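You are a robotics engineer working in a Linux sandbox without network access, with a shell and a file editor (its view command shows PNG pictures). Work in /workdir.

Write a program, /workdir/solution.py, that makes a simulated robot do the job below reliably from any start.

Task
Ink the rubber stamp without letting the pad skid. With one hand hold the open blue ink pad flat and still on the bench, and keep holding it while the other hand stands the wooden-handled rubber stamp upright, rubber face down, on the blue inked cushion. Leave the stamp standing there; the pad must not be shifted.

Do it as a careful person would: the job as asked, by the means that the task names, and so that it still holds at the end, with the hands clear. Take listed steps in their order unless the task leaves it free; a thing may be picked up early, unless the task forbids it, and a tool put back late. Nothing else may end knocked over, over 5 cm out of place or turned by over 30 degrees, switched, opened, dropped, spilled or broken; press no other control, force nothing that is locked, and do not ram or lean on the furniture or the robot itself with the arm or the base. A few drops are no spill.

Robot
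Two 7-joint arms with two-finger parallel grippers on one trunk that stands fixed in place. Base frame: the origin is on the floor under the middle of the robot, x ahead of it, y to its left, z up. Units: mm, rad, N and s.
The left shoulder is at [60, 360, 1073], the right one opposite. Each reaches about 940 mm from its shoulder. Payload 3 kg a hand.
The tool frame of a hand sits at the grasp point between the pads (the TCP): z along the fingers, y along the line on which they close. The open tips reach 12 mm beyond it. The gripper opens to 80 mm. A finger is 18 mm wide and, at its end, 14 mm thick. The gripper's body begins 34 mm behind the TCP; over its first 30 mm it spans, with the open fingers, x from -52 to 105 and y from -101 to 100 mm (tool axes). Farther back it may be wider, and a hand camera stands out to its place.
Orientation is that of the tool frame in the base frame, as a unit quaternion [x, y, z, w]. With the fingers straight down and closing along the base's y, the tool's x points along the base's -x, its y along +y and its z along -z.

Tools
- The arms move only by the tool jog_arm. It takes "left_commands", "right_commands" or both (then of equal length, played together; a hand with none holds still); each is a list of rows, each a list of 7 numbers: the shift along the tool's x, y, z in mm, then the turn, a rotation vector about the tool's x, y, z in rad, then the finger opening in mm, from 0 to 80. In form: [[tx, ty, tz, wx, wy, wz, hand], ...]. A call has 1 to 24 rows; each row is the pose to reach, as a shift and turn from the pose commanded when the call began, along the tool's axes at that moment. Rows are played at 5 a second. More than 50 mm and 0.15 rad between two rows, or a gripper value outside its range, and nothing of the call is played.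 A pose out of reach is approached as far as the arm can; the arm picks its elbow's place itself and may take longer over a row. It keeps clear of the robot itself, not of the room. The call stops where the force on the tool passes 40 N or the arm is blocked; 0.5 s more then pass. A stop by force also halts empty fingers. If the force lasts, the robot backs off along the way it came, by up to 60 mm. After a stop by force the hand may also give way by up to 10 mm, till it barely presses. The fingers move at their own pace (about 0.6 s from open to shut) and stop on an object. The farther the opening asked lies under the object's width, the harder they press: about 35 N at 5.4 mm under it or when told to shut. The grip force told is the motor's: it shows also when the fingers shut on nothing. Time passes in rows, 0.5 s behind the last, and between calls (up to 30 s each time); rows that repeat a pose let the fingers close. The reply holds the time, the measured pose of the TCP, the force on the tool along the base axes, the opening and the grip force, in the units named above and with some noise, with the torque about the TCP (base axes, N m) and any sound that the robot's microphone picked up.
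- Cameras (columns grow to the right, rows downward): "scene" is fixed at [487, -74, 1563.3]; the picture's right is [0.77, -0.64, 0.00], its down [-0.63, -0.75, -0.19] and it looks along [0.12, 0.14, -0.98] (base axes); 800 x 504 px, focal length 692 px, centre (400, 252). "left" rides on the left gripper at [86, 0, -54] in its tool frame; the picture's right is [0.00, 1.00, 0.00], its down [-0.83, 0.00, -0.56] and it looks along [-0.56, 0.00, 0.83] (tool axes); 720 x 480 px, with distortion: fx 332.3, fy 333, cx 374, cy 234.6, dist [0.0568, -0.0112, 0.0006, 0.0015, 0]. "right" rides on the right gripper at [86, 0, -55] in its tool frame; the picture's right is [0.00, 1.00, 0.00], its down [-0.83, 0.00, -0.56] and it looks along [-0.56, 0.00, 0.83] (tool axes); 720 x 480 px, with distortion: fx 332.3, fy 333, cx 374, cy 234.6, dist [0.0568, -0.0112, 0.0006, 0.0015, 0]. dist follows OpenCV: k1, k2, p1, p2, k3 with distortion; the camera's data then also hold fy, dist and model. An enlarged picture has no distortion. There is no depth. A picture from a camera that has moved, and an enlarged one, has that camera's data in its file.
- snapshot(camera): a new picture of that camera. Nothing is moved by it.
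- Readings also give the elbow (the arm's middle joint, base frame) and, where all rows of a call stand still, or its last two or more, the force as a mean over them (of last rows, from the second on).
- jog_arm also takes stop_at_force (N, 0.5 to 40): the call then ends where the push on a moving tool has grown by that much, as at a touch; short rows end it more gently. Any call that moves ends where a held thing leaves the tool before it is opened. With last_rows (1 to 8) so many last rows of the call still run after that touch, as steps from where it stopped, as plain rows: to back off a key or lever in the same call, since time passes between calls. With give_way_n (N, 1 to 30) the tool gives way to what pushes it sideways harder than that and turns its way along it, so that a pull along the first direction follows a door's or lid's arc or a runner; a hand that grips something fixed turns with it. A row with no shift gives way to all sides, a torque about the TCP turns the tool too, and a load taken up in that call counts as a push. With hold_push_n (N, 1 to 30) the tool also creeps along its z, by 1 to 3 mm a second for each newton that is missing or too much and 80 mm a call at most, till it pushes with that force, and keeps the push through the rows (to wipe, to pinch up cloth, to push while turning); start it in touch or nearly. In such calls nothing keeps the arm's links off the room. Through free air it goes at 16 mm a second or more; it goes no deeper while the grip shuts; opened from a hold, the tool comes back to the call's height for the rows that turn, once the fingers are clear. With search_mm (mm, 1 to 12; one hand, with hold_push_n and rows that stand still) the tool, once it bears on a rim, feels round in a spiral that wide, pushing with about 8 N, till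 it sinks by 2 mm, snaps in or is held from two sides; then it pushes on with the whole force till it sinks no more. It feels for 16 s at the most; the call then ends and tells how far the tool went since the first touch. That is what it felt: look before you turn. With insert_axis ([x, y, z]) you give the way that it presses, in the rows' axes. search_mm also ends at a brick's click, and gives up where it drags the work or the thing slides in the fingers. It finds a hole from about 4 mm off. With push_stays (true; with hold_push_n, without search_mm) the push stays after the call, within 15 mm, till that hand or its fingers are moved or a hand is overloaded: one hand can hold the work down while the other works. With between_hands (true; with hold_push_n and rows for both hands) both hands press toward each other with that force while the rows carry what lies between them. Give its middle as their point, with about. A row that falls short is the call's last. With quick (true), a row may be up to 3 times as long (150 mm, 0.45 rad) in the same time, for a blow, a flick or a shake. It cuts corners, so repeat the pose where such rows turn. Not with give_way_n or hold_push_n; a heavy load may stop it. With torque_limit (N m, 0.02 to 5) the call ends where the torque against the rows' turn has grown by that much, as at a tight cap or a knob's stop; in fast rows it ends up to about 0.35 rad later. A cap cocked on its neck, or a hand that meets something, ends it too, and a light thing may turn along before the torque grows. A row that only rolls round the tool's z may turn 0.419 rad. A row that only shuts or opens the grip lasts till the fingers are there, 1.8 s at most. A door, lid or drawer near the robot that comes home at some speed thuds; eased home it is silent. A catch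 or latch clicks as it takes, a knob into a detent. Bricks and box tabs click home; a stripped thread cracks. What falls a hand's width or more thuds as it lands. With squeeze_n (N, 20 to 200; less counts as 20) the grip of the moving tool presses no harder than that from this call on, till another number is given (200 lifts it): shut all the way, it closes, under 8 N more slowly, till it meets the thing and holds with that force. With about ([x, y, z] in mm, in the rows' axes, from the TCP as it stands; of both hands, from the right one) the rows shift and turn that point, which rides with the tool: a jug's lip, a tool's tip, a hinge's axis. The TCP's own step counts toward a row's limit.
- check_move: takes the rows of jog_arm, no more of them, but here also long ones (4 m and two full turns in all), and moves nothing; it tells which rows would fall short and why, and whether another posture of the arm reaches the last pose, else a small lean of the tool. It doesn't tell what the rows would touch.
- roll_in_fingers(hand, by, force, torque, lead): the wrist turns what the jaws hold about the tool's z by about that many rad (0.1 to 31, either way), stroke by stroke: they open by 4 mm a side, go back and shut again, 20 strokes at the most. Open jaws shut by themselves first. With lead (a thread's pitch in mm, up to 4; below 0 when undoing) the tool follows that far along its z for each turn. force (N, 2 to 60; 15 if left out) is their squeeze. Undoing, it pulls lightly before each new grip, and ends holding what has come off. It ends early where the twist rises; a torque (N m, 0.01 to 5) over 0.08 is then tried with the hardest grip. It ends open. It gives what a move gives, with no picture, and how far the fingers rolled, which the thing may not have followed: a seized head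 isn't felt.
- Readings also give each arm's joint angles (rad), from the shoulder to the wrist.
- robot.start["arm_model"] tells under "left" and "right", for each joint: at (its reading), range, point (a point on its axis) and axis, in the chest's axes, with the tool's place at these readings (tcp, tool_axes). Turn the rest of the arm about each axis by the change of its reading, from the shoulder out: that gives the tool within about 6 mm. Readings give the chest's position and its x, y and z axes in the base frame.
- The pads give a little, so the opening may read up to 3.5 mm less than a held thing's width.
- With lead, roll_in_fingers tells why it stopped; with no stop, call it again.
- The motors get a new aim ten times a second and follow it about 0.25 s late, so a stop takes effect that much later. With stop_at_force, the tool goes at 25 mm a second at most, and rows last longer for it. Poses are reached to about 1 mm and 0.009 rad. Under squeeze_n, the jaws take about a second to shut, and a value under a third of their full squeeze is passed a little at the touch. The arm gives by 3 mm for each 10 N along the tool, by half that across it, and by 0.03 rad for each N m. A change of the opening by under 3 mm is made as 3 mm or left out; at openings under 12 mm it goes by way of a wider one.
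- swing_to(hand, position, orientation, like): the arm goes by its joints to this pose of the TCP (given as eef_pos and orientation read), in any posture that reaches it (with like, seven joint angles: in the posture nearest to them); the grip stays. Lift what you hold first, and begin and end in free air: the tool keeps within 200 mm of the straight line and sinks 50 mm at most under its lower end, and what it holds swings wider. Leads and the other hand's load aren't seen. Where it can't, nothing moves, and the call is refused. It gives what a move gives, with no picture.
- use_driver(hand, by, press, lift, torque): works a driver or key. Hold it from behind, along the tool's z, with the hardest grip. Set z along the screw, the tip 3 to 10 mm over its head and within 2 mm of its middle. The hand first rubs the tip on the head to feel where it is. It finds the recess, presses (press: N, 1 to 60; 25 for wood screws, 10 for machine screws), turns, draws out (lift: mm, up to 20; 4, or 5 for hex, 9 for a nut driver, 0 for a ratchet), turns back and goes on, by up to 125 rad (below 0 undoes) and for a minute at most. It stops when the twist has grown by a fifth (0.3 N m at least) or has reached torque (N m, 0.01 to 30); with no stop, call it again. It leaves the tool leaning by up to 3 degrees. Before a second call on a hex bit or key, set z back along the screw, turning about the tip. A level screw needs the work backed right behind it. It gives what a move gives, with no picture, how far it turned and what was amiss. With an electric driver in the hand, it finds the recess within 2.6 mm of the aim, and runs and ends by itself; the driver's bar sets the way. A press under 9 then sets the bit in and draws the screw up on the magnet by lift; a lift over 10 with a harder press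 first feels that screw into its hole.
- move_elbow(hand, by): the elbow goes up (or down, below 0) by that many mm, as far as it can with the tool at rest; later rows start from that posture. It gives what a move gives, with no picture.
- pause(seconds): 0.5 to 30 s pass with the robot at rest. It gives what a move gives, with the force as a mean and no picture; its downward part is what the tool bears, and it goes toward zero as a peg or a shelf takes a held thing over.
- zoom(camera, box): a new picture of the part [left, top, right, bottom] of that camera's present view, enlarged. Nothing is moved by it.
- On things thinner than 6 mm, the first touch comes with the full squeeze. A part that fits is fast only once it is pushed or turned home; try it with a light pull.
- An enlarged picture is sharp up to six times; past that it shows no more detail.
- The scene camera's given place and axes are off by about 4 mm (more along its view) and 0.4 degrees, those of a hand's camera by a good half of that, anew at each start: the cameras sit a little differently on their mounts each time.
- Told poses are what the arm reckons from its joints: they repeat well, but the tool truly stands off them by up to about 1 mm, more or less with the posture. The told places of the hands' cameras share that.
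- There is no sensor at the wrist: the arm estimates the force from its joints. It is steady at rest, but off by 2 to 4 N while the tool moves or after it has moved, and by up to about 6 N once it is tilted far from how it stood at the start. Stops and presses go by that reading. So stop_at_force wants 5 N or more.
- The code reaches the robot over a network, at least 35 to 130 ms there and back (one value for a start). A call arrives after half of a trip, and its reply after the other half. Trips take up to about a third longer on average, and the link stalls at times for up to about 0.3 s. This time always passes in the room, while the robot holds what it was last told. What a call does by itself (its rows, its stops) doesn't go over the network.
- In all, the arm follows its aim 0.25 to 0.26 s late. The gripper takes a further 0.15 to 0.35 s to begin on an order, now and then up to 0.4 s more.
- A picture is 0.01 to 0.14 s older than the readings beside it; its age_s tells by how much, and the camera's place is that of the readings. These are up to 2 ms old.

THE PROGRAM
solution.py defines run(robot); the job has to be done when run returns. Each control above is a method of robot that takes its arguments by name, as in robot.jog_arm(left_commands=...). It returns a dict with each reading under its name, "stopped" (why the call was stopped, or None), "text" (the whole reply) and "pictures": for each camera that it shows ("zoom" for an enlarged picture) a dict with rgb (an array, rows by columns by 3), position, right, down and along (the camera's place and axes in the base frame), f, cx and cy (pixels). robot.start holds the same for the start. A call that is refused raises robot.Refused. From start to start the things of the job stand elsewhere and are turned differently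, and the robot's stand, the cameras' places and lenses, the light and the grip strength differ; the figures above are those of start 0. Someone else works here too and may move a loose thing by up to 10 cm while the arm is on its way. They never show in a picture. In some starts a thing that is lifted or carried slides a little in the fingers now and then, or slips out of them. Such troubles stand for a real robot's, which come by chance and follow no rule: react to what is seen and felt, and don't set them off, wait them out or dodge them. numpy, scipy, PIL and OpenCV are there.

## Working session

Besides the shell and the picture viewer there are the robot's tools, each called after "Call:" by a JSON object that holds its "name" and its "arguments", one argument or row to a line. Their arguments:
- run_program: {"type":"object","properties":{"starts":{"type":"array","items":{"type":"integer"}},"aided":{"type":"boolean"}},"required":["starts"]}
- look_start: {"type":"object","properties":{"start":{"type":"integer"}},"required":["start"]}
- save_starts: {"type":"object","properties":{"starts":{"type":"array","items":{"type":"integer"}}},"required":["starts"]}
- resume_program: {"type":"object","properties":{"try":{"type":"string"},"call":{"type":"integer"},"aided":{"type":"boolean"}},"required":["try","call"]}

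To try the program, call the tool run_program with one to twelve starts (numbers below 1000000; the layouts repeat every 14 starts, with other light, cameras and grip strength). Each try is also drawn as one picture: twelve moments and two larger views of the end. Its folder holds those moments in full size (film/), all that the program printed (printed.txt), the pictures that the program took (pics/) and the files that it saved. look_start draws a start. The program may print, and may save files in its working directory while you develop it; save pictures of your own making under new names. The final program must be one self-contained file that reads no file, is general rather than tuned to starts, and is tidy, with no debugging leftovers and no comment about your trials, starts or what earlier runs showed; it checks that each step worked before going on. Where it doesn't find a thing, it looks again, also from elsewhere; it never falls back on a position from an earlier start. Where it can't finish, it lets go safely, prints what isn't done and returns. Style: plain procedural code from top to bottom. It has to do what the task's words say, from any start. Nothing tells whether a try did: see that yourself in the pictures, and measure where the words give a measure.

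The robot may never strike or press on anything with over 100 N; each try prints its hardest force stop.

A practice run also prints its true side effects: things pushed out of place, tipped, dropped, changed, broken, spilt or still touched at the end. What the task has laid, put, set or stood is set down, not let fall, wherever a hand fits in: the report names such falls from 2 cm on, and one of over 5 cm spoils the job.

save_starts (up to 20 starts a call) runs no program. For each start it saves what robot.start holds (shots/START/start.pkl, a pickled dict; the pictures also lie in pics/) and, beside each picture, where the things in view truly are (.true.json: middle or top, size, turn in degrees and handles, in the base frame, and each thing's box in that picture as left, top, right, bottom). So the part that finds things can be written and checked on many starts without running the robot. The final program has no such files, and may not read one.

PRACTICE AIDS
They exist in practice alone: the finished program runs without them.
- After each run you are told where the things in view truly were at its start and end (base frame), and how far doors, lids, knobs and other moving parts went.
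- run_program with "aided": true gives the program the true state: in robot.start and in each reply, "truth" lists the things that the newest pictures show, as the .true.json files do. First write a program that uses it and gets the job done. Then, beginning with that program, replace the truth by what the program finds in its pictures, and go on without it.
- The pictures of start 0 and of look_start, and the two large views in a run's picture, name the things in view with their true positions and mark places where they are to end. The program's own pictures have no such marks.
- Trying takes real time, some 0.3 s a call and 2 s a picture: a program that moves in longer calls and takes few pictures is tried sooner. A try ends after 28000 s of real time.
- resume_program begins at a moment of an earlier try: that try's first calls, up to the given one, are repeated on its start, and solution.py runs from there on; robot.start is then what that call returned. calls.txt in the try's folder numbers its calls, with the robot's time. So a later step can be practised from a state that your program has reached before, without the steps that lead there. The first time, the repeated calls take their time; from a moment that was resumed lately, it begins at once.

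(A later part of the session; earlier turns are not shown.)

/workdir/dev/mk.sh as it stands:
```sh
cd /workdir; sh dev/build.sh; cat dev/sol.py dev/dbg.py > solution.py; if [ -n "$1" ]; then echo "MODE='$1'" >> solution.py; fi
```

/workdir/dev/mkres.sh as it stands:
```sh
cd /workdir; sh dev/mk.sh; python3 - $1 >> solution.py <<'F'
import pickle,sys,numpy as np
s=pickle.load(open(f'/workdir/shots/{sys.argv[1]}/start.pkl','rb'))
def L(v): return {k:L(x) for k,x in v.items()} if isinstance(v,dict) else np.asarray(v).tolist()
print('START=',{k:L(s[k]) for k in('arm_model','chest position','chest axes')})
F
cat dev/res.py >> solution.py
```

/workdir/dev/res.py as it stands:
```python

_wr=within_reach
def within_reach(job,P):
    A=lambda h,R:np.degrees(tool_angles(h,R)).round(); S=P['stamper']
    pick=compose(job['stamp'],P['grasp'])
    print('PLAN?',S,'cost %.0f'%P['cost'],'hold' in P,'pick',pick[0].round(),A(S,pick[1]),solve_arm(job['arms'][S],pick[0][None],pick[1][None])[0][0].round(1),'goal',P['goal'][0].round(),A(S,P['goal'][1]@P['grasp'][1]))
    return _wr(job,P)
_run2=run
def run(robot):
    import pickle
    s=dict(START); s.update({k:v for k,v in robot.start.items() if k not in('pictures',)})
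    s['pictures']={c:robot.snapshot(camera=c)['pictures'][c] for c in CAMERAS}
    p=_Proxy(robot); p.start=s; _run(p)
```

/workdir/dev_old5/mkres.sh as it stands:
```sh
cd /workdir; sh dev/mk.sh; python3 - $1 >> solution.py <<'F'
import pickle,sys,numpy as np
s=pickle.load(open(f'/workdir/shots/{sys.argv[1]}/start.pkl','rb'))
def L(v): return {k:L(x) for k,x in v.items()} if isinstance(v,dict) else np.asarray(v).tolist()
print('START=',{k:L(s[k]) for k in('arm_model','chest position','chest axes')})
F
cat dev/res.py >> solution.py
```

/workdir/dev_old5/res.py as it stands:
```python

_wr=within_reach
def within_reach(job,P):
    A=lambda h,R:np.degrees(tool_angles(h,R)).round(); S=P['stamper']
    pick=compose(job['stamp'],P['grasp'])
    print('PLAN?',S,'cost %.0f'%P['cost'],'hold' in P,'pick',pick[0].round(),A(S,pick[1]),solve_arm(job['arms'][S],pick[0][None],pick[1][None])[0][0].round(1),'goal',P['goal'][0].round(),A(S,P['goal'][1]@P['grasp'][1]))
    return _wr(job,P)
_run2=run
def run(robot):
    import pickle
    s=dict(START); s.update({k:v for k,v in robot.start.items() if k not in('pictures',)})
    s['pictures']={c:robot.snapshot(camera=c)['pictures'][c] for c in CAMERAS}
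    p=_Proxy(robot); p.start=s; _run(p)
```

```bash
cat /tmp/bash_jobs.1000/f7f1311bc428/stdout /tmp/bash_jobs.1000/f7f1311bc428/stderr
```

```text
0 [737.  50.] knob dir 76 | stand l 148 pick [-104.   10.    0.] set [ 75. -80.   0.] at [630. 210.] 1 11s
0 [714.  54.] knob dir 112 | stand l 111 pick [-68.  10.   0.] set [ 75. -80.   0.] at [630. 210.] 1 14s
0 [728.  47.] knob dir 179 | stand r 66 pick [-1. 22.  0.] set [120. -68.   0.] at [720. -90.] 1 18s
0 [730. -35.] knob dir 118 | stand r 44 pick [118. -40.  -0.] set [120.  50.   0.] at [720. -90.] 1 21s
0 [727.  48.] knob dir 81 | stand l 102 pick [ 81. -40.  -0.] set [-15.  50.   0.] at [ 720. -120.] 0 15s
2 [754.  79.] knob dir -154 | stand l 107 pick [-168.  -43.   -1.] set [-90.  45.  20.] at [720. 150.] 1 25s
2 [770.  77.] knob dir -35 | LAY l 235 pick [-215.    0.    0.] set [10.  0.  0.] at [720. 180.] 1 | stand l 89 pick [10. 22.  0.] set [105. -68.   0.] at [720. 300.] 0.5 32s
2 [661.  74.] knob dir -21 | stand l 130 pick [-195.   21.    4.] set [-120.  -68.   20.] at [690. 150.] 1 15s
2 [747. 109.] knob dir 4 | stand l 182 pick [-176.   10.    0.] set [-135.  -80.    0.] at [690. 150.] 0 9s
2 [660.  45.] knob dir 54 | stand l 134 pick [ 69. -43.   1.] set [-60.  45. -20.] at [720. 300.] 0 21s
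4 [635. 103.] knob dir 81 | stand l 152 pick [ 67. -43.  -1.] set [30. 45. 20.] at [750.  90.] 0.5 14s
4 [700.  71.] knob dir 9 | stand l 114 pick [-165.   21.    4.] set [-105.  -68.   20.] at [720.  90.] 1 13s
4 [636.  89.] knob dir -18 | stand l 74 pick [-198.   22.    0.] set [-120.  -68.    0.] at [720.  90.] 1 19s
4 [664.  99.] knob dir 49 | stand l 67 pick [-131.   22.    0.] set [-120.  -68.    0.] at [720.  90.] 1 14s
4 [657.  72.] knob dir 77 | stand l 102 pick [-103.   22.    0.] set [-120.  -68.    0.] at [720.  90.] 1 14s
6 [771.  85.] knob dir 61 | stand l 125 pick [-119.   10.    0.] set [ 75. -80.   0.] at [720.  90.] 1 13s
6 [771. 109.] knob dir -146 | stand l 77 pick [-146.  -40.   -0.] set [-120.   50.    0.] at [720. 150.] 1 21s
6 [768. 162.] knob dir -119 | stand l 61 pick [-119.  -40.   -0.] set [-120.   50.    0.] at [720. 150.] 1 19s
6 [837.  78.] knob dir -122 | stand l 158 pick [-136.  -43.   -1.] set [-135.   45.   20.] at [750.  90.] 1 9s
6 [823. 116.] knob dir -16 | LAY l 34 pick [-196.  -25.    0.] set [-106.  -25.    0.] at [750. 120.] 1 | stand l 92 pick [ 74. -40.  -0.] set [-120.   50.    0.] at [720. 150.] 0 20s
8 [720.  94.] knob dir -172 | stand r 85 pick [188. -40.  -0.] set [120.  50.   0.] at [720. -60.] 1 24s
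8 [815. 121.] knob dir -175 | stand l 133 pick [ 5. 22.  0.] set [-150.  -68.    0.] at [720. -60.] 0.5 18s
8 [764.  91.] knob dir -143 | stand r 111 pick [217. -40.  -0.] set [120.  50.   0.] at [720. -60.] 1 24s
8 [726. 105.] knob dir 129 | stand l 117 pick [-51.  22.   0.] set [-150.  -68.    0.] at [720. -60.] 0.5 18s
8 [729. 112.] knob dir -75 | stand r 163 pick [99. 21. -4.] set [120. -68. -20.] at [ 750. -180.] 0.5 18s
10 [608. 172.] knob dir -120 | stand l 58 pick [-120.  -40.   -0.] set [-120.   50.    0.] at [660. -30.] 1 24s
10 [711. 166.] knob dir -150 | stand l 68 pick [-150.  -40.   -0.] set [-135.   50.    0.] at [660.   0.] 1 23s
10 [605. 164.] knob dir 57 | stand l 80 pick [-123.   22.    0.] set [ 60. -68.   0.] at [660.  30.] 1 20s
10 [608. 182.] knob dir -121 | stand l 59 pick [-121.  -40.   -0.] set [-120.   50.    0.] at [660. -30.] 1 25s
10 [608. 181.] knob dir -168 | stand r 69 pick [192. -40.  -0.] set [135.  50.   0.] at [660.   0.] 1 23s
12 [672. 119.] knob dir -50 | stand r 91 pick [124.  21.  -4.] set [120. -68. -20.] at [690.  60.] 1 24s
12 [654.  79.] knob dir 87 | stand l 64 pick [-93.  22.   0.] set [-135.  -68.    0.] at [660.  60.] 1 19s
12 [609. 143.] knob dir -27 | stand l 75 pick [-207.   22.    0.] set [-135.  -68.    0.] at [660.  60.] 1 22s
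12 [698.  41.] knob dir -87 | stand r 78 pick [93. 22.  0.] set [150. -68.   0.] at [690.  60.] 1 24s
12 [733.  57.] knob dir -25 | LAY l 26 pick [-205.    0.    0.] set [-115.    0.    0.] at [690.  90.] 1 | stand l 63 pick [-115.   22.    0.] set [-135.  -68.    0.] at [660.  60.] 1 28s
1 [776. 143.] knob dir -48 | LAY l 88 pick [-228.    0.    0.] set [-3.  0.  0.] at [840. 180.] 1 | stand l 104 pick [-3. 22.  0.] set [-105.  -68.    0.] at [750. 240.] 1 17s
1 [781. 129.] knob dir 160 | stand l 79 pick [-20.  22.   0.] set [-105.  -68.    0.] at [750. 240.] 1 12s
1 [779. 162.] knob dir 39 | LAY l 65 pick [-141.  -25.    0.] set [ -6. -25.   0.] at [780. 270.] 1 | stand l 90 pick [-6. 22.  0.] set [-105.  -68.    0.] at [750. 240.] 1 23s
1 [781. 155.] knob dir -163 | stand l 87 pick [17. 22.  0.] set [-105.  -68.    0.] at [750. 240.] 1 15s
1 [774. 130.] knob dir -82 | stand l 175 pick [98. 10.  0.] set [-105.  -80.    0.] at [750. 240.] 1 9s
3 [636.  -8.] knob dir 132 | stand r 136 pick [-48.  10.   0.] set [105. -80.   0.] at [ 690. -270.] 1 25s
3 [639. -31.] knob dir -151 | stand l 85 pick [-165.  -43.   -1.] set [-135.   45.   20.] at [750.  60.] 1 24s
3 [690. -10.] knob dir -2 | stand r 128 pick [178.  10.   0.] set [105. -80.   0.] at [ 690. -270.] 1 18s
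3 [690.  -8.] knob dir -77 | stand r 118 pick [103.  10.   0.] set [105. -80.   0.] at [ 690. -270.] 1 16s
3 [722.  26.] knob dir -98 | stand r 118 pick [82. 10.  0.] set [105. -80.   0.] at [ 690. -270.] 1 21s
5 [765. 163.] knob dir 131 | stand l 63 pick [-49.  22.   0.] set [-135.  -68.    0.] at [750.  90.] 1 13s
5 [729. 161.] knob dir 140 | stand l 63 pick [-40.  22.   0.] set [-135.  -68.    0.] at [750.  90.] 1 14s
5 [822. 124.] knob dir 18 | LAY l 34 pick [-162.  -25.    0.] set [-117.  -25.    0.] at [720.  90.] 1 | stand l 59 pick [-117.   22.    0.] set [-135.  -68.    0.] at [720.  90.] 1 19s
5 [756.  44.] knob dir 105 | stand l 63 pick [-75.  22.   0.] set [-135.  -68.    0.] at [750.  60.] 1 13s
5 [735.  42.] knob dir -14 | LAY l 30 pick [-194.  -25.    0.] set [-119.  -25.    0.] at [720.  90.] 1 | stand l 59 pick [-119.   22.    0.] set [-135.  -68.    0.] at [720.  90.] 1 22s
7 [677. 217.] knob dir 51 | stand l 52 pick [ 51. -40.  -0.] set [30. 50.  0.] at [720. 240.] 1 11s
7 [650. 180.] knob dir 61 | stand l 55 pick [ 61. -40.  -0.] set [30. 50.  0.] at [720. 240.] 1 16s
7 [712. 227.] knob dir 112 | stand l 60 pick [-68.  22.   0.] set [-90. -68.   0.] at [720. 240.] 1 15s
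7 [696. 248.] knob dir 40 | stand l 64 pick [ 40. -40.  -0.] set [30. 50.  0.] at [720. 240.] 1 17s
7 [713. 203.] knob dir 8 | stand l 111 pick [-172.   10.    0.] set [-90. -80.   0.] at [720. 420.] 1 16s
9 [753. 140.] knob dir -124 | stand l 59 pick [-124.  -40.   -0.] set [-75.  50.   0.] at [720. 120.] 1 24s
9 [728. 111.] knob dir -31 | stand l 100 pick [-211.   10.    0.] set [-120.  -80.    0.] at [720. 120.] 1 14s
9 [705. 142.] knob dir -132 | stand l 59 pick [-132.  -40.   -0.] set [-75.  50.   0.] at [720. 120.] 1 25s
9 [703.  87.] knob dir 153 | stand l 56 pick [-27.  22.   0.] set [-120.  -68.    0.] at [720. 120.] 1 25s
9 [662. 103.] knob dir 180 | stand l 58 pick [-0. 22.  0.] set [-120.  -68.    0.] at [720. 120.] 1 21s
11 [681. 204.] knob dir 28 | stand l 72 pick [-152.   22.    0.] set [-135.  -68.    0.] at [690.  30.] 1 16s
11 [688. 105.] knob dir 104 | stand l 55 pick [-76.  22.   0.] set [-120.  -68.    0.] at [690.  60.] 1 20s
11 [721.  14.] knob dir 84 | stand l 57 pick [-96.  22.   0.] set [-135.  -68.    0.] at [690.  30.] 1 21s
11 [754. 139.] knob dir 63 | stand l 85 pick [-111.   21.    4.] set [-105.  -68.   20.] at [720.  60.] 1 15s
11 [708. 162.] knob dir 89 | stand l 55 pick [-91.  22.   0.] set [-105.  -68.    0.] at [690. 120.] 1 16s
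13 [691.  49.] knob dir -95 | stand r 103 pick [85. 22.  0.] set [120. -68.   0.] at [ 780. -180.] 1 22s
13 [775.  63.] knob dir 76 | stand l 158 pick [ 90. -43.   1.] set [ -0.  45. -20.] at [ 720. -210.] 0 13s
13 [778.  60.] knob dir -69 | LAY l 82 pick [111. -25.   0.] set [ 51. -25.   0.] at [780. 210.] 1 | stand l 111 pick [-129.  -45.   -0.] set [-135.   45.    0.] at [720. 180.] 1 23s
13 [777.  66.] knob dir -36 | LAY l 89 pick [-216.  -25.    0.] set [-36. -25.   0.] at [780. 210.] 1 | stand l 176 pick [-36.  22.   0.] set [105. -68.   0.] at [ 720. -210.] 0.5 19s
13 [697.  60.] knob dir 117 | stand r 126 pick [132. -43.   1.] set [135.  45. -20.] at [ 750. -210.] 1 21s
```

```bash
cd /workdir; sh dev/mkres.sh 109; tail -3 solution.py | cut -c1-100
```

```text
    s=dict(START); s.update({k:v for k,v in robot.start.items() if k not in('pictures',)})
    s['pictures']={c:robot.snapshot(camera=c)['pictures'][c] for c in CAMERAS}
    p=_Proxy(robot); p.start=s; _run(p)
```

Call:
{"name": "resume_program", "arguments": {
  "try": "021_start109",
  "call": 15,
  "aided": true
}}

```text
start 109: the program ran to its end; ended at 280 s after 107 calls; force stops 0; side effects: none; picture: runs/024_start109/film.png
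truly, at the start (base frame, mm): ink pad middle [646.0, -117.0, 728.0], turned 104.0 degrees; rubber stamp middle [739.0, 348.0, 759.0], turned -138.0 degrees; ink pad top [681.0, -108.0, 734.0], turned 104.0 degrees; marker pen middle [750.0, -260.0, 729.0], turned 0.0 degrees; jug base middle [628.0, -522.0, 960.0], turned 78.0 degrees; based vacuum jug middle [633.0, -498.0, 841.0], turned 78.0 degrees; jug lid middle [629.0, -519.0, 729.0], turned to 0.0 degrees (shut 0.0, open 70.0); socket wrench middle [950.0, 60.0, 756.0], turned -10.0 degrees
truly, at the end (base frame, mm): ink pad middle [647.0, -117.0, 728.0], turned 104.0 degrees; rubber stamp middle [678.0, -100.0, 773.0], turned 106.0 degrees; ink pad top [682.0, -109.0, 734.0], turned 104.0 degrees; jug base middle [628.0, -522.0, 960.0], turned 78.0 degrees; based vacuum jug middle [633.0, -498.0, 841.0], turned 78.0 degrees; jug lid middle [629.0, -519.0, 729.0], turned to 0.0 degrees (shut 0.0, open 70.0); socket wrench middle [638.0, -688.0, 756.0], turned -136.0 degrees
truly, parts that move: jug lid turns from 0 (shut) to 70 (open) degrees: 0 at the start, 0 to 0 on the way, 0 at the end
Setback: the stamp isn't where it was
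Setback: the stamp isn't between the fingers
Setback: the stamp isn't between the fingers
Done: the stamp stands on the cushion.
```

Call:
{"name": "resume_program", "arguments": {
  "try": "021_start109",
  "call": 116,
  "aided": true
}}

```text
start 109: the program ran to its end; ended at 529 s after 107 calls; force stops 0; side effects: none; picture: runs/025_start109/film.png
truly, at the start (base frame, mm): ink pad middle [646.0, -117.0, 728.0], turned 104.0 degrees; rubber stamp middle [739.0, 348.0, 759.0], turned -138.0 degrees; ink pad top [681.0, -108.0, 734.0], turned 104.0 degrees; marker pen middle [750.0, -260.0, 729.0], turned 0.0 degrees; jug base middle [628.0, -522.0, 960.0], turned 78.0 degrees; based vacuum jug middle [633.0, -498.0, 841.0], turned 78.0 degrees; jug lid middle [629.0, -519.0, 729.0], turned to 0.0 degrees (shut 0.0, open 70.0); socket wrench middle [950.0, 60.0, 756.0], turned -10.0 degrees
truly, at the end (base frame, mm): ink pad middle [647.0, -117.0, 728.0], turned 104.0 degrees; rubber stamp middle [683.0, -112.0, 773.0], turned -75.0 degrees; ink pad top [682.0, -108.0, 734.0], turned 104.0 degrees; jug base middle [628.0, -522.0, 960.0], turned 78.0 degrees; based vacuum jug middle [633.0, -498.0, 841.0], turned 78.0 degrees; jug lid middle [629.0, -519.0, 729.0], turned to 0.0 degrees (shut 0.0, open 70.0); socket wrench middle [638.0, -688.0, 756.0], turned -136.0 degrees
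truly, parts that move: jug lid turns from 0 (shut) to 70 (open) degrees: 0 at the start, 0 to 0 on the way, 0 at the end
Setback: the stamp isn't between the fingers
Setback: the stamp isn't between the fingers
Setback: the stamp isn't between the fingers
Done: the stamp stands on the cushion.
```

```bash
cd /workdir; for r in 024 025; do echo == $r; grep -vE "^\[[0-9]+\] [0-9.]+ [lr] n" runs/${r}_start109/log.txt | cut -c1-260; done
```

```text
== 024
    fit01  blue [ 678.5 -107.2  716.3] yaw 104 tilt 0.0 c 0.91 moved [0.4 0.6 2.5] sight 0.96 err [-2.5  0.8 -3.7] yaw -0.4
    fit02  blue [ 677.9 -114.   721.8] yaw 104 tilt 0.0 c 0.93 moved [-0.1 -0.1  0. ] sight 0.61 err [-3.1 -6.   1.8] yaw -0.5
PLAN? left cost 159 False pick [749. 227. 736.] [-231.   22.    0.] [ 0.   1.2  0.4  1.  -0.6  1.3 -3.5] goal [690. 150. 719.] [-105.  -68.    0.]
[1] check: left hand would fall short: row 8, 9, 10, 11 (row 8: joint 2, 7 at its end (1 is at the shoulder); short by 11.0 mm and 0.017 rad; another posture of the arm reaches the last pose)
PLAN? left cost 169 False pick [749. 227. 736.] [-231.   10.    0.] [-0.1  1.1  0.4  1.3 -0.6  1.  -3.5] goal [690. 330. 719.] [-105.  -80.    0.]
[2] check: left hand would fall short: row 10, 11 (row 10: joint 2, 7 at its end (1 is at the shoulder); short by 33.0 mm and 0.611 rad; another posture of the arm reaches the last pose)
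PLAN? left cost 174 False pick [749. 227. 736.] [-237.   21.   -4.] [-0.   1.2  0.5  1.2 -0.8  1.2 -3.5] goal [690. 330. 719.] [-135.  -68.  -20.]
[3] check: left hand would fall short: row 10, 11 (row 10: joint 2, 7 at its end (1 is at the shoulder); short by 32.0 mm and 0.506 rad; another posture of the arm reaches the last pose)
PLAN? left cost 207 False pick [749. 227. 736.] [-234.   10.   -5.] [-0.   1.   0.3  1.4 -0.6  0.9 -3.5] goal [690. 330. 719.] [-120.  -80.  -20.]
[4] check: left hand would fall short: row 10, 11 (row 10: joint 2, 7 at its end (1 is at the shoulder); short by 30.0 mm and 0.506 rad; another posture of the arm reaches the last pose)
PLAN? left cost 208 False pick [749. 227. 736.] [-220.   19.  -12.] [ 0.5  1.1 -0.3  1.2 -0.1  1.  -3.5] goal [690. 330. 719.] [-90. -68.  20.]
[5] check: left hand would fall short: row 6, 7, 8, 9, 10 (row 6: joint 2, 7 at its end (1 is at the shoulder); short by 3.0 mm and 0.087 rad; another posture of the arm reaches the last pose)
PLAN? left cost 225 False pick [749. 227. 736.] [-226.    9.  -10.] [ 0.3  1.  -0.1  1.5 -0.2  0.8 -3.5] goal [690. 330. 719.] [-90. -80.  20.]
[6] check: left hand would fall short: row 10, 11 (row 10: joint 2, 7 at its end (1 is at the shoulder); short by 41.0 mm and 0.785 rad; another posture of the arm reaches the last pose)
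PLAN? left cost 225 False pick [749. 227. 736.] [-228.   10.    5.] [-0.1  1.1  0.5  1.2 -0.6  1.1 -3.5] goal [690. 330. 719.] [-90. -80.  20.]
[7] check: left hand would fall short: row 10, 11 (row 10: joint 2, 7 at its end (1 is at the shoulder); short by 37.0 mm and 0.75 rad; another posture of the arm reaches the last pose)
PLAN? left cost 267 False pick [749. 227. 736.] [-225.   21.    4.] [ 0.1  1.2  0.3  0.9 -0.4  1.4 -3.5] goal [690. 330. 719.] [-90. -68.  20.]
[8] check: left hand would fall short: row 6, 7, 8, 9 (row 6: joint 7 at its end (1 is at the shoulder); short by 2.0 mm and 0.087 rad; another posture of the arm reaches the last pose)
PLAN? left cost 89 False pick [749. 227. 735.] [-231.    0.    0.] [-0.2  1.   0.5  1.5 -0.6  0.8 -3.5] goal [690. 120. 735.] [-126.    0.    0.]
[9] check: left hand would fall short: row 10, 11 (row 10: joint 7 at its end (1 is at the shoulder); short by 18.0 mm and 0.419 rad; another posture of the arm reaches the last pose)
PLAN? left cost 92 False pick [749. 227. 734.] [-231.  -25.    0.] [-0.5  1.1  0.7  1.7 -0.8  0.3 -3.5] goal [690. 120. 735.] [-126.  -25.    0.]
[10] check: every row is in reach
STATE pad [ 678. -107.  719.] 104 stamp [712. 273. 735.] tilt 90 carrier None
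PLAN restand left cost 92 pick [-231.  -25.    0.] set [-126.  -25.    0.] at [690. 120. 735.]
    fit03 left wood [710.4 275.4 739.2] yaw 39 tilt 90.0 c 0.94 moved [-2.   2.8  4.2] err [-0.1  1.1  3.2] yaw -0 true tilt 89
    fit04 left wood [710.  274.4 738.8] yaw 39 tilt 90.0 c 0.50 moved [-0.3 -1.  -0.4] err [-0.2  0.2  2.8] yaw 0 true tilt 89
Setback: the stamp isn't where it was
    fit05 scene blue [ 679.4 -106.1  721.6] yaw 104 tilt 0.0 c 0.91 moved [0.4 0.6 2.6] sight 0.96 err [-1.6  1.9  1.6] yaw -0.3
    fit06 left blue [693.  -73.9 723.9] yaw 150 tilt 0.0 c 0.22 moved [ 0.5 -1.9  4.9] sight 0.37 err [12.  34.1  3.9] yaw 45.6
    fit07 right blue [ 680.4 -111.4  719.1] yaw 104 tilt 0.0 c 0.92 moved [0. 0. 0.] sight 0.61 err [-0.6 -3.4 -0.9] yaw -0.4
PLAN? left cost 146 False pick [749. 227. 736.] [-231.   22.    0.] [ 0.   1.2  0.4  1.  -0.6  1.3 -3.5] goal [690. 120. 719.] [-135.  -68.    0.]
[23] check: left hand would fall short: row 8, 9, 10, 11 (row 8: joint 2, 7 at its end (1 is at the shoulder); short by 21.0 mm and 0.0 rad; another posture of the arm reaches the last pose)
PLAN? left cost 164 False pick [749. 227. 736.] [-237.   21.   -4.] [-0.   1.2  0.5  1.2 -0.8  1.2 -3.5] goal [690. 150. 719.] [-150.  -68.  -20.]
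[24] check: left hand would fall short: row 10, 11 (row 10: joint 2, 7 at its end (1 is at the shoulder); short by 30.0 mm and 0.436 rad; another posture of the arm reaches the last pose)
PLAN? left cost 165 False pick [749. 227. 736.] [-231.   10.    0.] [-0.1  1.1  0.4  1.3 -0.6  1.  -3.5] goal [690. 330. 719.] [-105.  -80.    0.]
[25] check: left hand would fall short: row 10, 11 (row 10: joint 2, 7 at its end (1 is at the shoulder); short by 34.0 mm and 0.611 rad; another posture of the arm reaches the last pose)
PLAN? left cost 193 False pick [749. 227. 736.] [-219.   19.  -12.] [ 0.5  1.1 -0.3  1.2 -0.1  1.1 -3.5] goal [690. 120. 719.] [-120.  -68.   20.]
[26] check: left hand would fall short: row 6, 7, 8, 9, 10, 11 (row 6: joint 2, 7 at its end (1 is at the shoulder); short by 3.0 mm and 0.105 rad; another posture of the arm reaches the last pose)
PLAN? left cost 201 False pick [749. 227. 736.] [-233.   10.   -5.] [-0.   1.   0.3  1.4 -0.6  0.9 -3.5] goal [690. 330. 719.] [-120.  -80.  -20.]
[27] check: left hand would fall short: row 10, 11 (row 10: joint 2, 7 at its end (1 is at the shoulder); short by 31.0 mm and 0.506 rad; another posture of the arm reaches the last pose)
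PLAN? left cost 221 False pick [749. 227. 736.] [-225.   21.    4.] [ 0.1  1.2  0.3  0.9 -0.4  1.4 -3.5] goal [690. 120. 719.] [-120.  -68.   20.]
[28] check: left hand would fall short: row 6, 7, 8, 9, 10, 11 (row 6: joint 2, 7 at its end (1 is at the shoulder); short by 2.0 mm and 0.087 rad; another posture of the arm reaches the last pose)
PLAN? left cost 224 False pick [749. 227. 736.] [-228.   10.    5.] [-0.1  1.1  0.5  1.2 -0.5  1.1 -3.5] goal [660. 180. 719.] [-105.  -80.   20.]
[29] check: left hand would fall short: row 10, 11 (row 10: joint 2, 7 at its end (1 is at the shoulder); short by 34.0 mm and 0.663 rad; another posture of the arm reaches the last pose)
PLAN? left cost 225 False pick [749. 227. 736.] [-226.    9.  -10.] [ 0.3  1.  -0.1  1.5 -0.2  0.8 -3.5] goal [660. 180. 719.] [-105.  -80.   20.]
[30] check: left hand would fall short: row 10, 11 (row 10: joint 2, 7 at its end (1 is at the shoulder); short by 37.0 mm and 0.698 rad; another posture of the arm reaches the last pose)
PLAN? left cost 90 False pick [749. 228. 735.] [-231.    0.    0.] [-0.2  1.   0.5  1.5 -0.6  0.8 -3.5] goal [720. 120. 735.] [-111.    0.    0.]
[31] check: left hand would fall short: row 10, 11 (row 10: joint 7 at its end (1 is at the shoulder); short by 17.0 mm and 0.524 rad; another posture of the arm reaches the last pose)
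PLAN? left cost 93 False pick [749. 227. 734.] [-231.  -25.    0.] [-0.5  1.1  0.7  1.7 -0.8  0.3 -3.5] goal [720. 120. 735.] [-111.  -25.    0.]
[32] check: left hand would fall short: row 10 (row 10: joint 7 at its end (1 is at the shoulder); short by 4.0 mm and 0.122 rad; another posture of the arm reaches the last pose)
PLAN? left cost 96 False pick [749. 228. 735.] [-231.    0.    0.] [-0.2  1.   0.5  1.5 -0.6  0.8 -3.5] goal [720.  90. 735.] [-21.   0.   0.]
[33] check: every row is in reach
STATE pad [ 679. -106.  719.] 104 stamp [712. 272. 735.] tilt 90 carrier None
PLAN restand left cost 96 pick [-231.    0.    0.] set [-21.   0.   0.] at [720.  90. 735.]
    fit08 left wood [712.2 273.8 739.2] yaw 39 tilt 90.0 c 0.93 moved [-0.2  1.4  4.1] err [ 1.6 -0.6  3.2] yaw -0 true tilt 89
    fit09 left wood [713.  272.1 740.2] yaw 38 tilt 90.0 c 0.98 moved [ 0.9 -1.7  1. ] err [ 2.3 -2.4  4.2] yaw -1 true tilt 89
Setback: the stamp isn't between the fingers
    fit10 scene blue [ 679.3 -105.9  721.2] yaw 104 tilt 0.0 c 0.91 moved [0.2 0.6 2.2] sight 0.96 err [-1.7  2.1  1.2] yaw -0.3
    fit11 left blue [690.6 -78.1 727.3] yaw 149 tilt 0.0 c 0.33 moved [-0.3 -2.9  8.3] sight 0.36 err [ 9.6 29.9  7.3] yaw 44.6
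    fit12 right blue [ 680.6 -111.3  718.9] yaw 104 tilt 0.0 c 0.92 moved [ 0.1  0.1 -0.2] sight 0.61 err [-0.4 -3.3 -1.1] yaw -0.5
PLAN? left cost 77 False pick [678. 146. 736.] [-72.  22.   0.] [-0.   0.9  0.4  1.9  0.3  0.3 -1.3] goal [690.  30. 719.] [ 75. -68.   0.]
[50] check: every row is in reach
STATE pad [ 679. -106.  719.] 104 stamp [696.  90. 735.] tilt 90 carrier None
PLAN restand left cost 77 pick [-72.  22.   0.] set [ 75. -68.   0.] at [690.  30. 719.]
    fit13 left wood [693.8  97.8 737.1] yaw -162 tilt 90.0 c 0.94 moved [-1.9  7.8  2.1] err [1.  3.9 1.1] yaw -0 true tilt 89
    fit14 left wood [692.5 100.1 735.9] yaw -163 tilt 90.0 c 0.88 moved [-1.2  2.4 -1.2] err [ 0.   6.4 -0.1] yaw -1 true tilt 89
Setback: the stamp isn't between the fingers
    fit15 scene blue [ 679.4 -106.1  721.2] yaw 104 tilt 0.0 c 0.91 moved [0.3 0.6 2.2] sight 0.96 err [-1.6  1.9  1.2] yaw -0.3
    fit16 left blue [691.3 -74.3 724.8] yaw 149 tilt 0.0 c 0.24 moved [-0.2 -1.9  5.8] sight 0.35 err [10.3 33.7  4.8] yaw 45.4
    fit17 right blue [ 680.3 -111.5  719.2] yaw 104 tilt 0.0 c 0.92 moved [-0.2 -0.1  0.1] sight 0.61 err [-0.7 -3.5 -0.8] yaw -0.3
PLAN? left cost 69 True pick [681.  22. 780.] [-108.   10.    0.] [ 0.4  0.9  0.1  1.5  0.1  0.7 -1.5] goal [10.  0. 14.] [105.  10.   0.]
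[66] check: left hand would fall short: row 21, 22 (row 21: the arm would meet the other arm; short by 41.0 mm and 0.0 rad; another posture of the arm reaches the last pose)
PLAN? left cost 72 True pick [681.  22. 780.] [-78.  10.  -0.] [ 0.4  0.8  0.1  1.6  0.1  0.6 -1. ] goal [ 0.  0. 14.] [-225.   10.   -0.]
[67] check: left hand would fall short: row 20, 21, 22, 23 (row 20: the arm would meet the other arm; short by 10.0 mm and 0.0 rad; another posture of the arm reaches the last pose)
PLAN? left cost 74 True pick [681.  22. 780.] [-63.  20.   0.] [ 0.3  0.8  0.2  1.7  0.2  0.3 -0.8] goal [10.  0. 14.] [-210.   20.    0.]
[68] check: every row is in reach
STATE pad [ 679. -106.  719.] 104 stamp [681.  21. 719.] tilt 0 carrier None
PLAN left cost 74 pick [-63.  20.   0.] set [-106.   20.    0.] hold [59. 15.  0.] [-35.  88.  17.] goal [10.  0. 14.] aside [  0. 120.   0.] bench 719.1
    fit18 left wood [680.8  29.8 721. ] yaw -33 tilt 0.0 c 0.96 moved [-0.5  8.4  2. ] err [0.8 2.8 1. ] yaw 0 true tilt 0
    fit19 left wood [680.5  29.8 719.7] yaw -35 tilt 0.0 c 0.91 moved [-0.3 -0.  -1.3] err [ 0.5  2.8 -0.3] yaw -2 true tilt 0
    fit20 right blue [ 680.4 -110.2  719.7] yaw 103 tilt 0.0 c 0.95 moved [ 1.  -4.1 -0. ] sight 0.64 err [-0.6 -2.2 -0.3] yaw -0.5
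    fit21 right blue [ 682.2 -109.4  719.7] yaw 104 tilt 0.0 c 0.97 moved [ 1.8  0.8 -0.1] sight 0.34 err [ 1.2 -1.4 -0.3] yaw -0.4
    fit22 scene blue [ 679.4 -106.1  720.8] yaw 104 tilt 0.0 c 0.91 moved [-2.8  3.2  1. ] sight 0.96 err [-1.6  1.9  0.8] yaw -0.2
    fit23 left wood [677.9  25.  754.8] yaw -76 tilt 1.0 c 0.90 moved [0.9 1.  2. ] err [1.6 3.6 1.8] yaw -2 true tilt 1
    fit24 scene blue [ 679.7 -106.   721.3] yaw 104 tilt 0.0 c 0.91 moved [-2.5  3.4  1.5] sight 0.96 err [-2.3  2.   1.3] yaw -0.3
    fit25 left wood [680.5 -99.  753.4] yaw -75 tilt 0.9 c 0.91 moved [-0.   0.3  0.3] err [2.8 4.4 2.4] yaw -1 true tilt 1
    fit26 left blue [ 683.7 -105.   719.8] yaw 104 tilt 0.0 c 0.89 moved [1.5 4.4 0.1] sight 0.47 err [ 1.7  3.  -0.2] yaw -0.5
    fit27 scene blue [ 679.8 -105.9  721.3] yaw 104 tilt 0.0 c 0.82 moved [-3.9 -0.9  1.6] sight 0.70 err [-2.2  3.1  1.3] yaw -0.1
    fit28 scene wood [674.3 -97.4 735.3] yaw -75 tilt 0.0 c 0.89 moved [-3.1 -1.2  0. ] err [-3.7  2.6  1.3] yaw -1 true tilt 0
Done: the stamp stands on the cushion.
== 025
    fit01  blue [ 678.5 -107.2  716.4] yaw 104 tilt 0.0 c 0.91 moved [0.5 0.7 3. ] sight 0.96 err [-2.5  0.8 -3.6] yaw -0.2
    fit02  blue [ 679.7 -108.5  721.8] yaw 104 tilt 0.0 c 0.93 moved [-0.3  0.4  0.5] sight 0.56 err [-1.3 -0.5  1.8] yaw -0.0
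    fit03  blue [ 678.1 -114.   721.8] yaw 104 tilt 0.0 c 0.93 moved [-0.2 -0.2  0.2] sight 0.61 err [-2.9 -6.   1.8] yaw -0.5
PLAN? left cost 169 False pick [747. 231. 738.] [-234.   10.    0.] [-0.2  1.1  0.5  1.3 -0.7  1.  -3.5] goal [690. 330. 722.] [-105.  -80.    0.]
[1] check: every row is in reach
STATE pad [ 678. -107.  722.] 104 stamp [713. 278. 738.] tilt 90 carrier None
PLAN restand left cost 169 pick [-234.   10.    0.] set [-105.  -80.    0.] at [690. 330. 722.]
    fit04 left wood [716.6 274.2 740.1] yaw 35 tilt 90.0 c 0.93 moved [ 3.9 -3.6  2.4] err [ 2.  -1.7  4.1] yaw -1 true tilt 89
    fit05 left wood [717.2 273.  738.9] yaw 35 tilt 90.0 c 0.97 moved [ 0.6 -1.2 -1.2] err [ 2.7 -2.8  2.9] yaw -1 true tilt 89
    fit06 left wood [692.1 329.5 760.6] yaw 166 tilt 3.3 c 0.97 moved [ 1.1 -0.7  5.1] err [ 0.2 -5.6  9.6] yaw 1 true tilt 1
    fit07 left wood [690.4 332.1 755.8] yaw 165 tilt 2.5 c 0.98 moved [0.2 2.1 1.7] err [ 0.1 -4.5 11.8] yaw 0 true tilt 2
    fit08 scene blue [ 679.9 -105.4  724.2] yaw 104 tilt 0.0 c 0.92 moved [0.4 0.6 2.5] sight 0.96 err [-1.1  2.6  4.2] yaw -0.3
    fit09 left blue [688.4 -73.5 727.5] yaw 149 tilt 0.0 c 0.28 moved [-0.3 -2.8  5.8] sight 0.36 err [ 7.4 34.5  7.5] yaw 44.9
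    fit10 right blue [ 678.2 -113.6  721.5] yaw 103 tilt 0.0 c 0.93 moved [ 0.1  0.2 -0.3] sight 0.61 err [-2.8 -5.6  1.5] yaw -0.5
PLAN? left cost 62 True pick [689. 335. 782.] [-75.  20.   0.] [-0.3  0.7  0.3  1.9  0.3  0.5 -1.7] goal [10.  0. 14.] [-240.   20.    0.]
[25] check: every row is in reach
STATE pad [ 680. -105.  722.] 104 stamp [689. 335. 722.] tilt 0 carrier None
PLAN left cost 62 pick [-75.  20.   0.] set [-136.   20.    0.] hold [59. 15.  0.] [-2. 88. 17.] goal [10.  0. 14.] aside [  0. 120.   0.] bench 721.8
    fit11 left wood [690.  337.5 720.9] yaw 165 tilt 0.0 c 0.97 moved [ 1.2  3.  -0.8] err [1.  2.5 0.9] yaw -0 true tilt 0
    fit12 left wood [690.2 338.4 720.4] yaw 167 tilt 0.0 c 0.89 moved [ 0.2  0.9 -0.6] err [1.2 3.4 0.4] yaw 2 true tilt 0
Setback: the stamp isn't between the fingers
    fit13 scene blue [ 679.6 -105.9  722.5] yaw 104 tilt 0.0 c 0.92 moved [0.3 0.4 2.1] sight 0.96 err [-1.4  2.1  2.5] yaw -0.3
    fit14 left blue [690.2 -72.3 725.8] yaw 149 tilt 0.0 c 0.24 moved [-0.1 -1.6  5.5] sight 0.37 err [ 9.2 35.7  5.8] yaw 45.3
    fit15 right blue [ 679.2 -112.5  720.3] yaw 104 tilt 0.0 c 0.93 moved [-0.   0.1 -0. ] sight 0.61 err [-1.8 -4.5  0.3] yaw -0.5
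PLAN? left cost 168 False pick [766.  92. 737.] [-173.   10.    5.] [ 0.3  1.2  0.1  0.9  0.1  1.1 -2.7] goal [690. 210. 720.] [-105.  -80.   20.]
[39] check: every row is in reach
STATE pad [ 680. -106.  720.] 104 stamp [708.  88. 736.] tilt 90 carrier None
PLAN restand left cost 168 pick [-173.   10.    5.] set [-105.  -80.   20.] at [690. 210. 720.]
    fit16 left wood [714.7  88.5 739. ] yaw 94 tilt 90.0 c 0.92 moved [6.6 0.6 2.7] err [2.6 1.3 3. ] yaw 0 true tilt 89
    fit17 left wood [715.3  88.2 738. ] yaw 94 tilt 90.0 c 0.97 moved [ 0.6 -0.3 -1. ] err [3.2 0.9 2. ] yaw -0 true tilt 89
Setback: the stamp isn't between the fingers
    fit18 scene blue [ 679.5 -105.8  722.3] yaw 104 tilt 0.0 c 0.91 moved [0.1 0.5 2. ] sight 0.96 err [-1.5  2.2  2.3] yaw -0.1
    fit19 left blue [688.9 -74.6 728.2] yaw 149 tilt 0.0 c 0.31 moved [-0.2 -2.5  7.8] sight 0.37 err [ 7.9 33.4  8.2] yaw 44.5
    fit20 right blue [ 679.3 -112.6  720.2] yaw 103 tilt 0.0 c 0.93 moved [ 0.   0.1 -0.1] sight 0.61 err [-1.7 -4.6  0.2] yaw -0.5
PLAN? left cost 65 True pick [661. 201. 781.] [-86.  20.   0.] [-0.1  0.7  0.3  2.   0.3  0.5 -1.6] goal [10.  0. 14.] [-240.   20.    0.]
[57] check: every row is in reach
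STATE pad [ 680. -106.  720.] 104 stamp [661. 200. 720.] tilt 0 carrier None
PLAN left cost 65 pick [-86.  20.   0.] set [-136.   20.    0.] hold [59. 15.  0.] [-2. 88. 17.] goal [10.  0. 14.] aside [  0. 120.   0.] bench 720.4
    fit21 left wood [663.7 203.1 721.2] yaw 153 tilt 0.0 c 0.97 moved [3.  2.9 0.8] err [0.7 3.1 1.2] yaw -1 true tilt 0
    fit22 left wood [663.9 204.  720.9] yaw 153 tilt 0.0 c 0.92 moved [ 0.3  0.9 -0.2] err [0.9 4.  0.9] yaw -1 true tilt 0
Setback: the stamp isn't between the fingers
    fit23 scene blue [ 679.7 -105.8  722.7] yaw 104 tilt 0.0 c 0.92 moved [0.3 0.5 1.8] sight 0.96 err [-1.3  2.2  2.7] yaw -0.4
    fit24 left blue [687.7 -74.2 728.4] yaw 149 tilt 0.0 c 0.31 moved [-0.7 -2.5  7.4] sight 0.36 err [ 6.7 33.8  8.4] yaw 44.8
    fit25 right blue [ 678.7 -113.2  720.9] yaw 103 tilt 0.0 c 0.93 moved [-0.1  0.  -0. ] sight 0.61 err [-2.3 -5.2  0.9] yaw -0.6
PLAN? left cost 66 True pick [658. 199. 782.] [-74.  20.   0.] [-0.1  0.7  0.4  2.   0.3  0.3 -1.4] goal [ 0.  0. 14.] [-225.   20.    0.]
[70] check: every row is in reach
STATE pad [ 680. -106.  721.] 104 stamp [659. 198. 721.] tilt 0 carrier None
PLAN left cost 66 pick [-74.  20.   0.] set [-121.   20.    0.] hold [59. 15.  0.] [-35.  88.  17.] goal [ 0.  0. 14.] aside [  0. 120.   0.] bench 720.9
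    fit26 left wood [659.  201.5 720.1] yaw 151 tilt 0.0 c 0.96 moved [ 0.3  3.3 -0.9] err [1.  1.5 0.1] yaw 0 true tilt 0
    fit27 left wood [659.1 201.7 719.9] yaw 152 tilt 0.0 c 0.87 moved [ 0.1  0.2 -0.2] err [ 1.1  1.7 -0.1] yaw 1 true tilt 0
    fit28 right blue [ 680.7 -109.9  719.8] yaw 104 tilt 0.0 c 0.95 moved [ 1.  -4.1 -0.1] sight 0.64 err [-0.3 -1.9 -0.2] yaw -0.5
    fit29 right blue [ 682.2 -109.1  719.5] yaw 103 tilt 0.0 c 0.97 moved [ 1.5  0.8 -0.4] sight 0.33 err [ 1.2 -1.1 -0.5] yaw -0.8
    fit30 left blue [ 683.7 -108.5  719.6] yaw 103 tilt 0.0 c 0.96 moved [ 1.5  0.6 -0.3] sight 0.41 err [ 2.7 -0.5 -0.4] yaw -0.8
    fit31 left wood [679.4  19.6 744.1] yaw 103 tilt 3.5 c 0.86 moved [ 1.2  4.5 -9.7] err [4.8 5.3 9. ] yaw -2 true tilt 3
    fit32 left blue [ 684.4 -107.6  719.9] yaw 103 tilt 0.0 c 0.96 moved [ 0.7  0.9 -0. ] sight 0.41 err [ 2.4  0.4 -0.1] yaw -0.7
    fit33 left wood [ 683.3 -108.3  751.3] yaw 103 tilt 5.7 c 0.89 moved [-1.4 -0.8 -1.9] err [4.8 6.4 7.1] yaw -2 true tilt 3
    fit34 left blue [ 686.1 -106.1  720.6] yaw 103 tilt 0.0 c 0.94 moved [1.8 1.4 0.7] sight 0.47 err [4.1 1.9 0.6] yaw -0.8
    fit35 scene blue [ 680.3 -105.8  721. ] yaw 104 tilt 0.0 c 0.83 moved [-5.8  0.3  1.1] sight 0.71 err [-1.7  2.2  1. ] yaw -0.2
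    fit36 scene wood [ 679.3 -109.5  735. ] yaw 105 tilt 0.0 c 0.87 moved [-1.  -3.7  0. ] err [-3.7  2.5  1. ] yaw -0 true tilt 0
Done: the stamp stands on the cushion.
```

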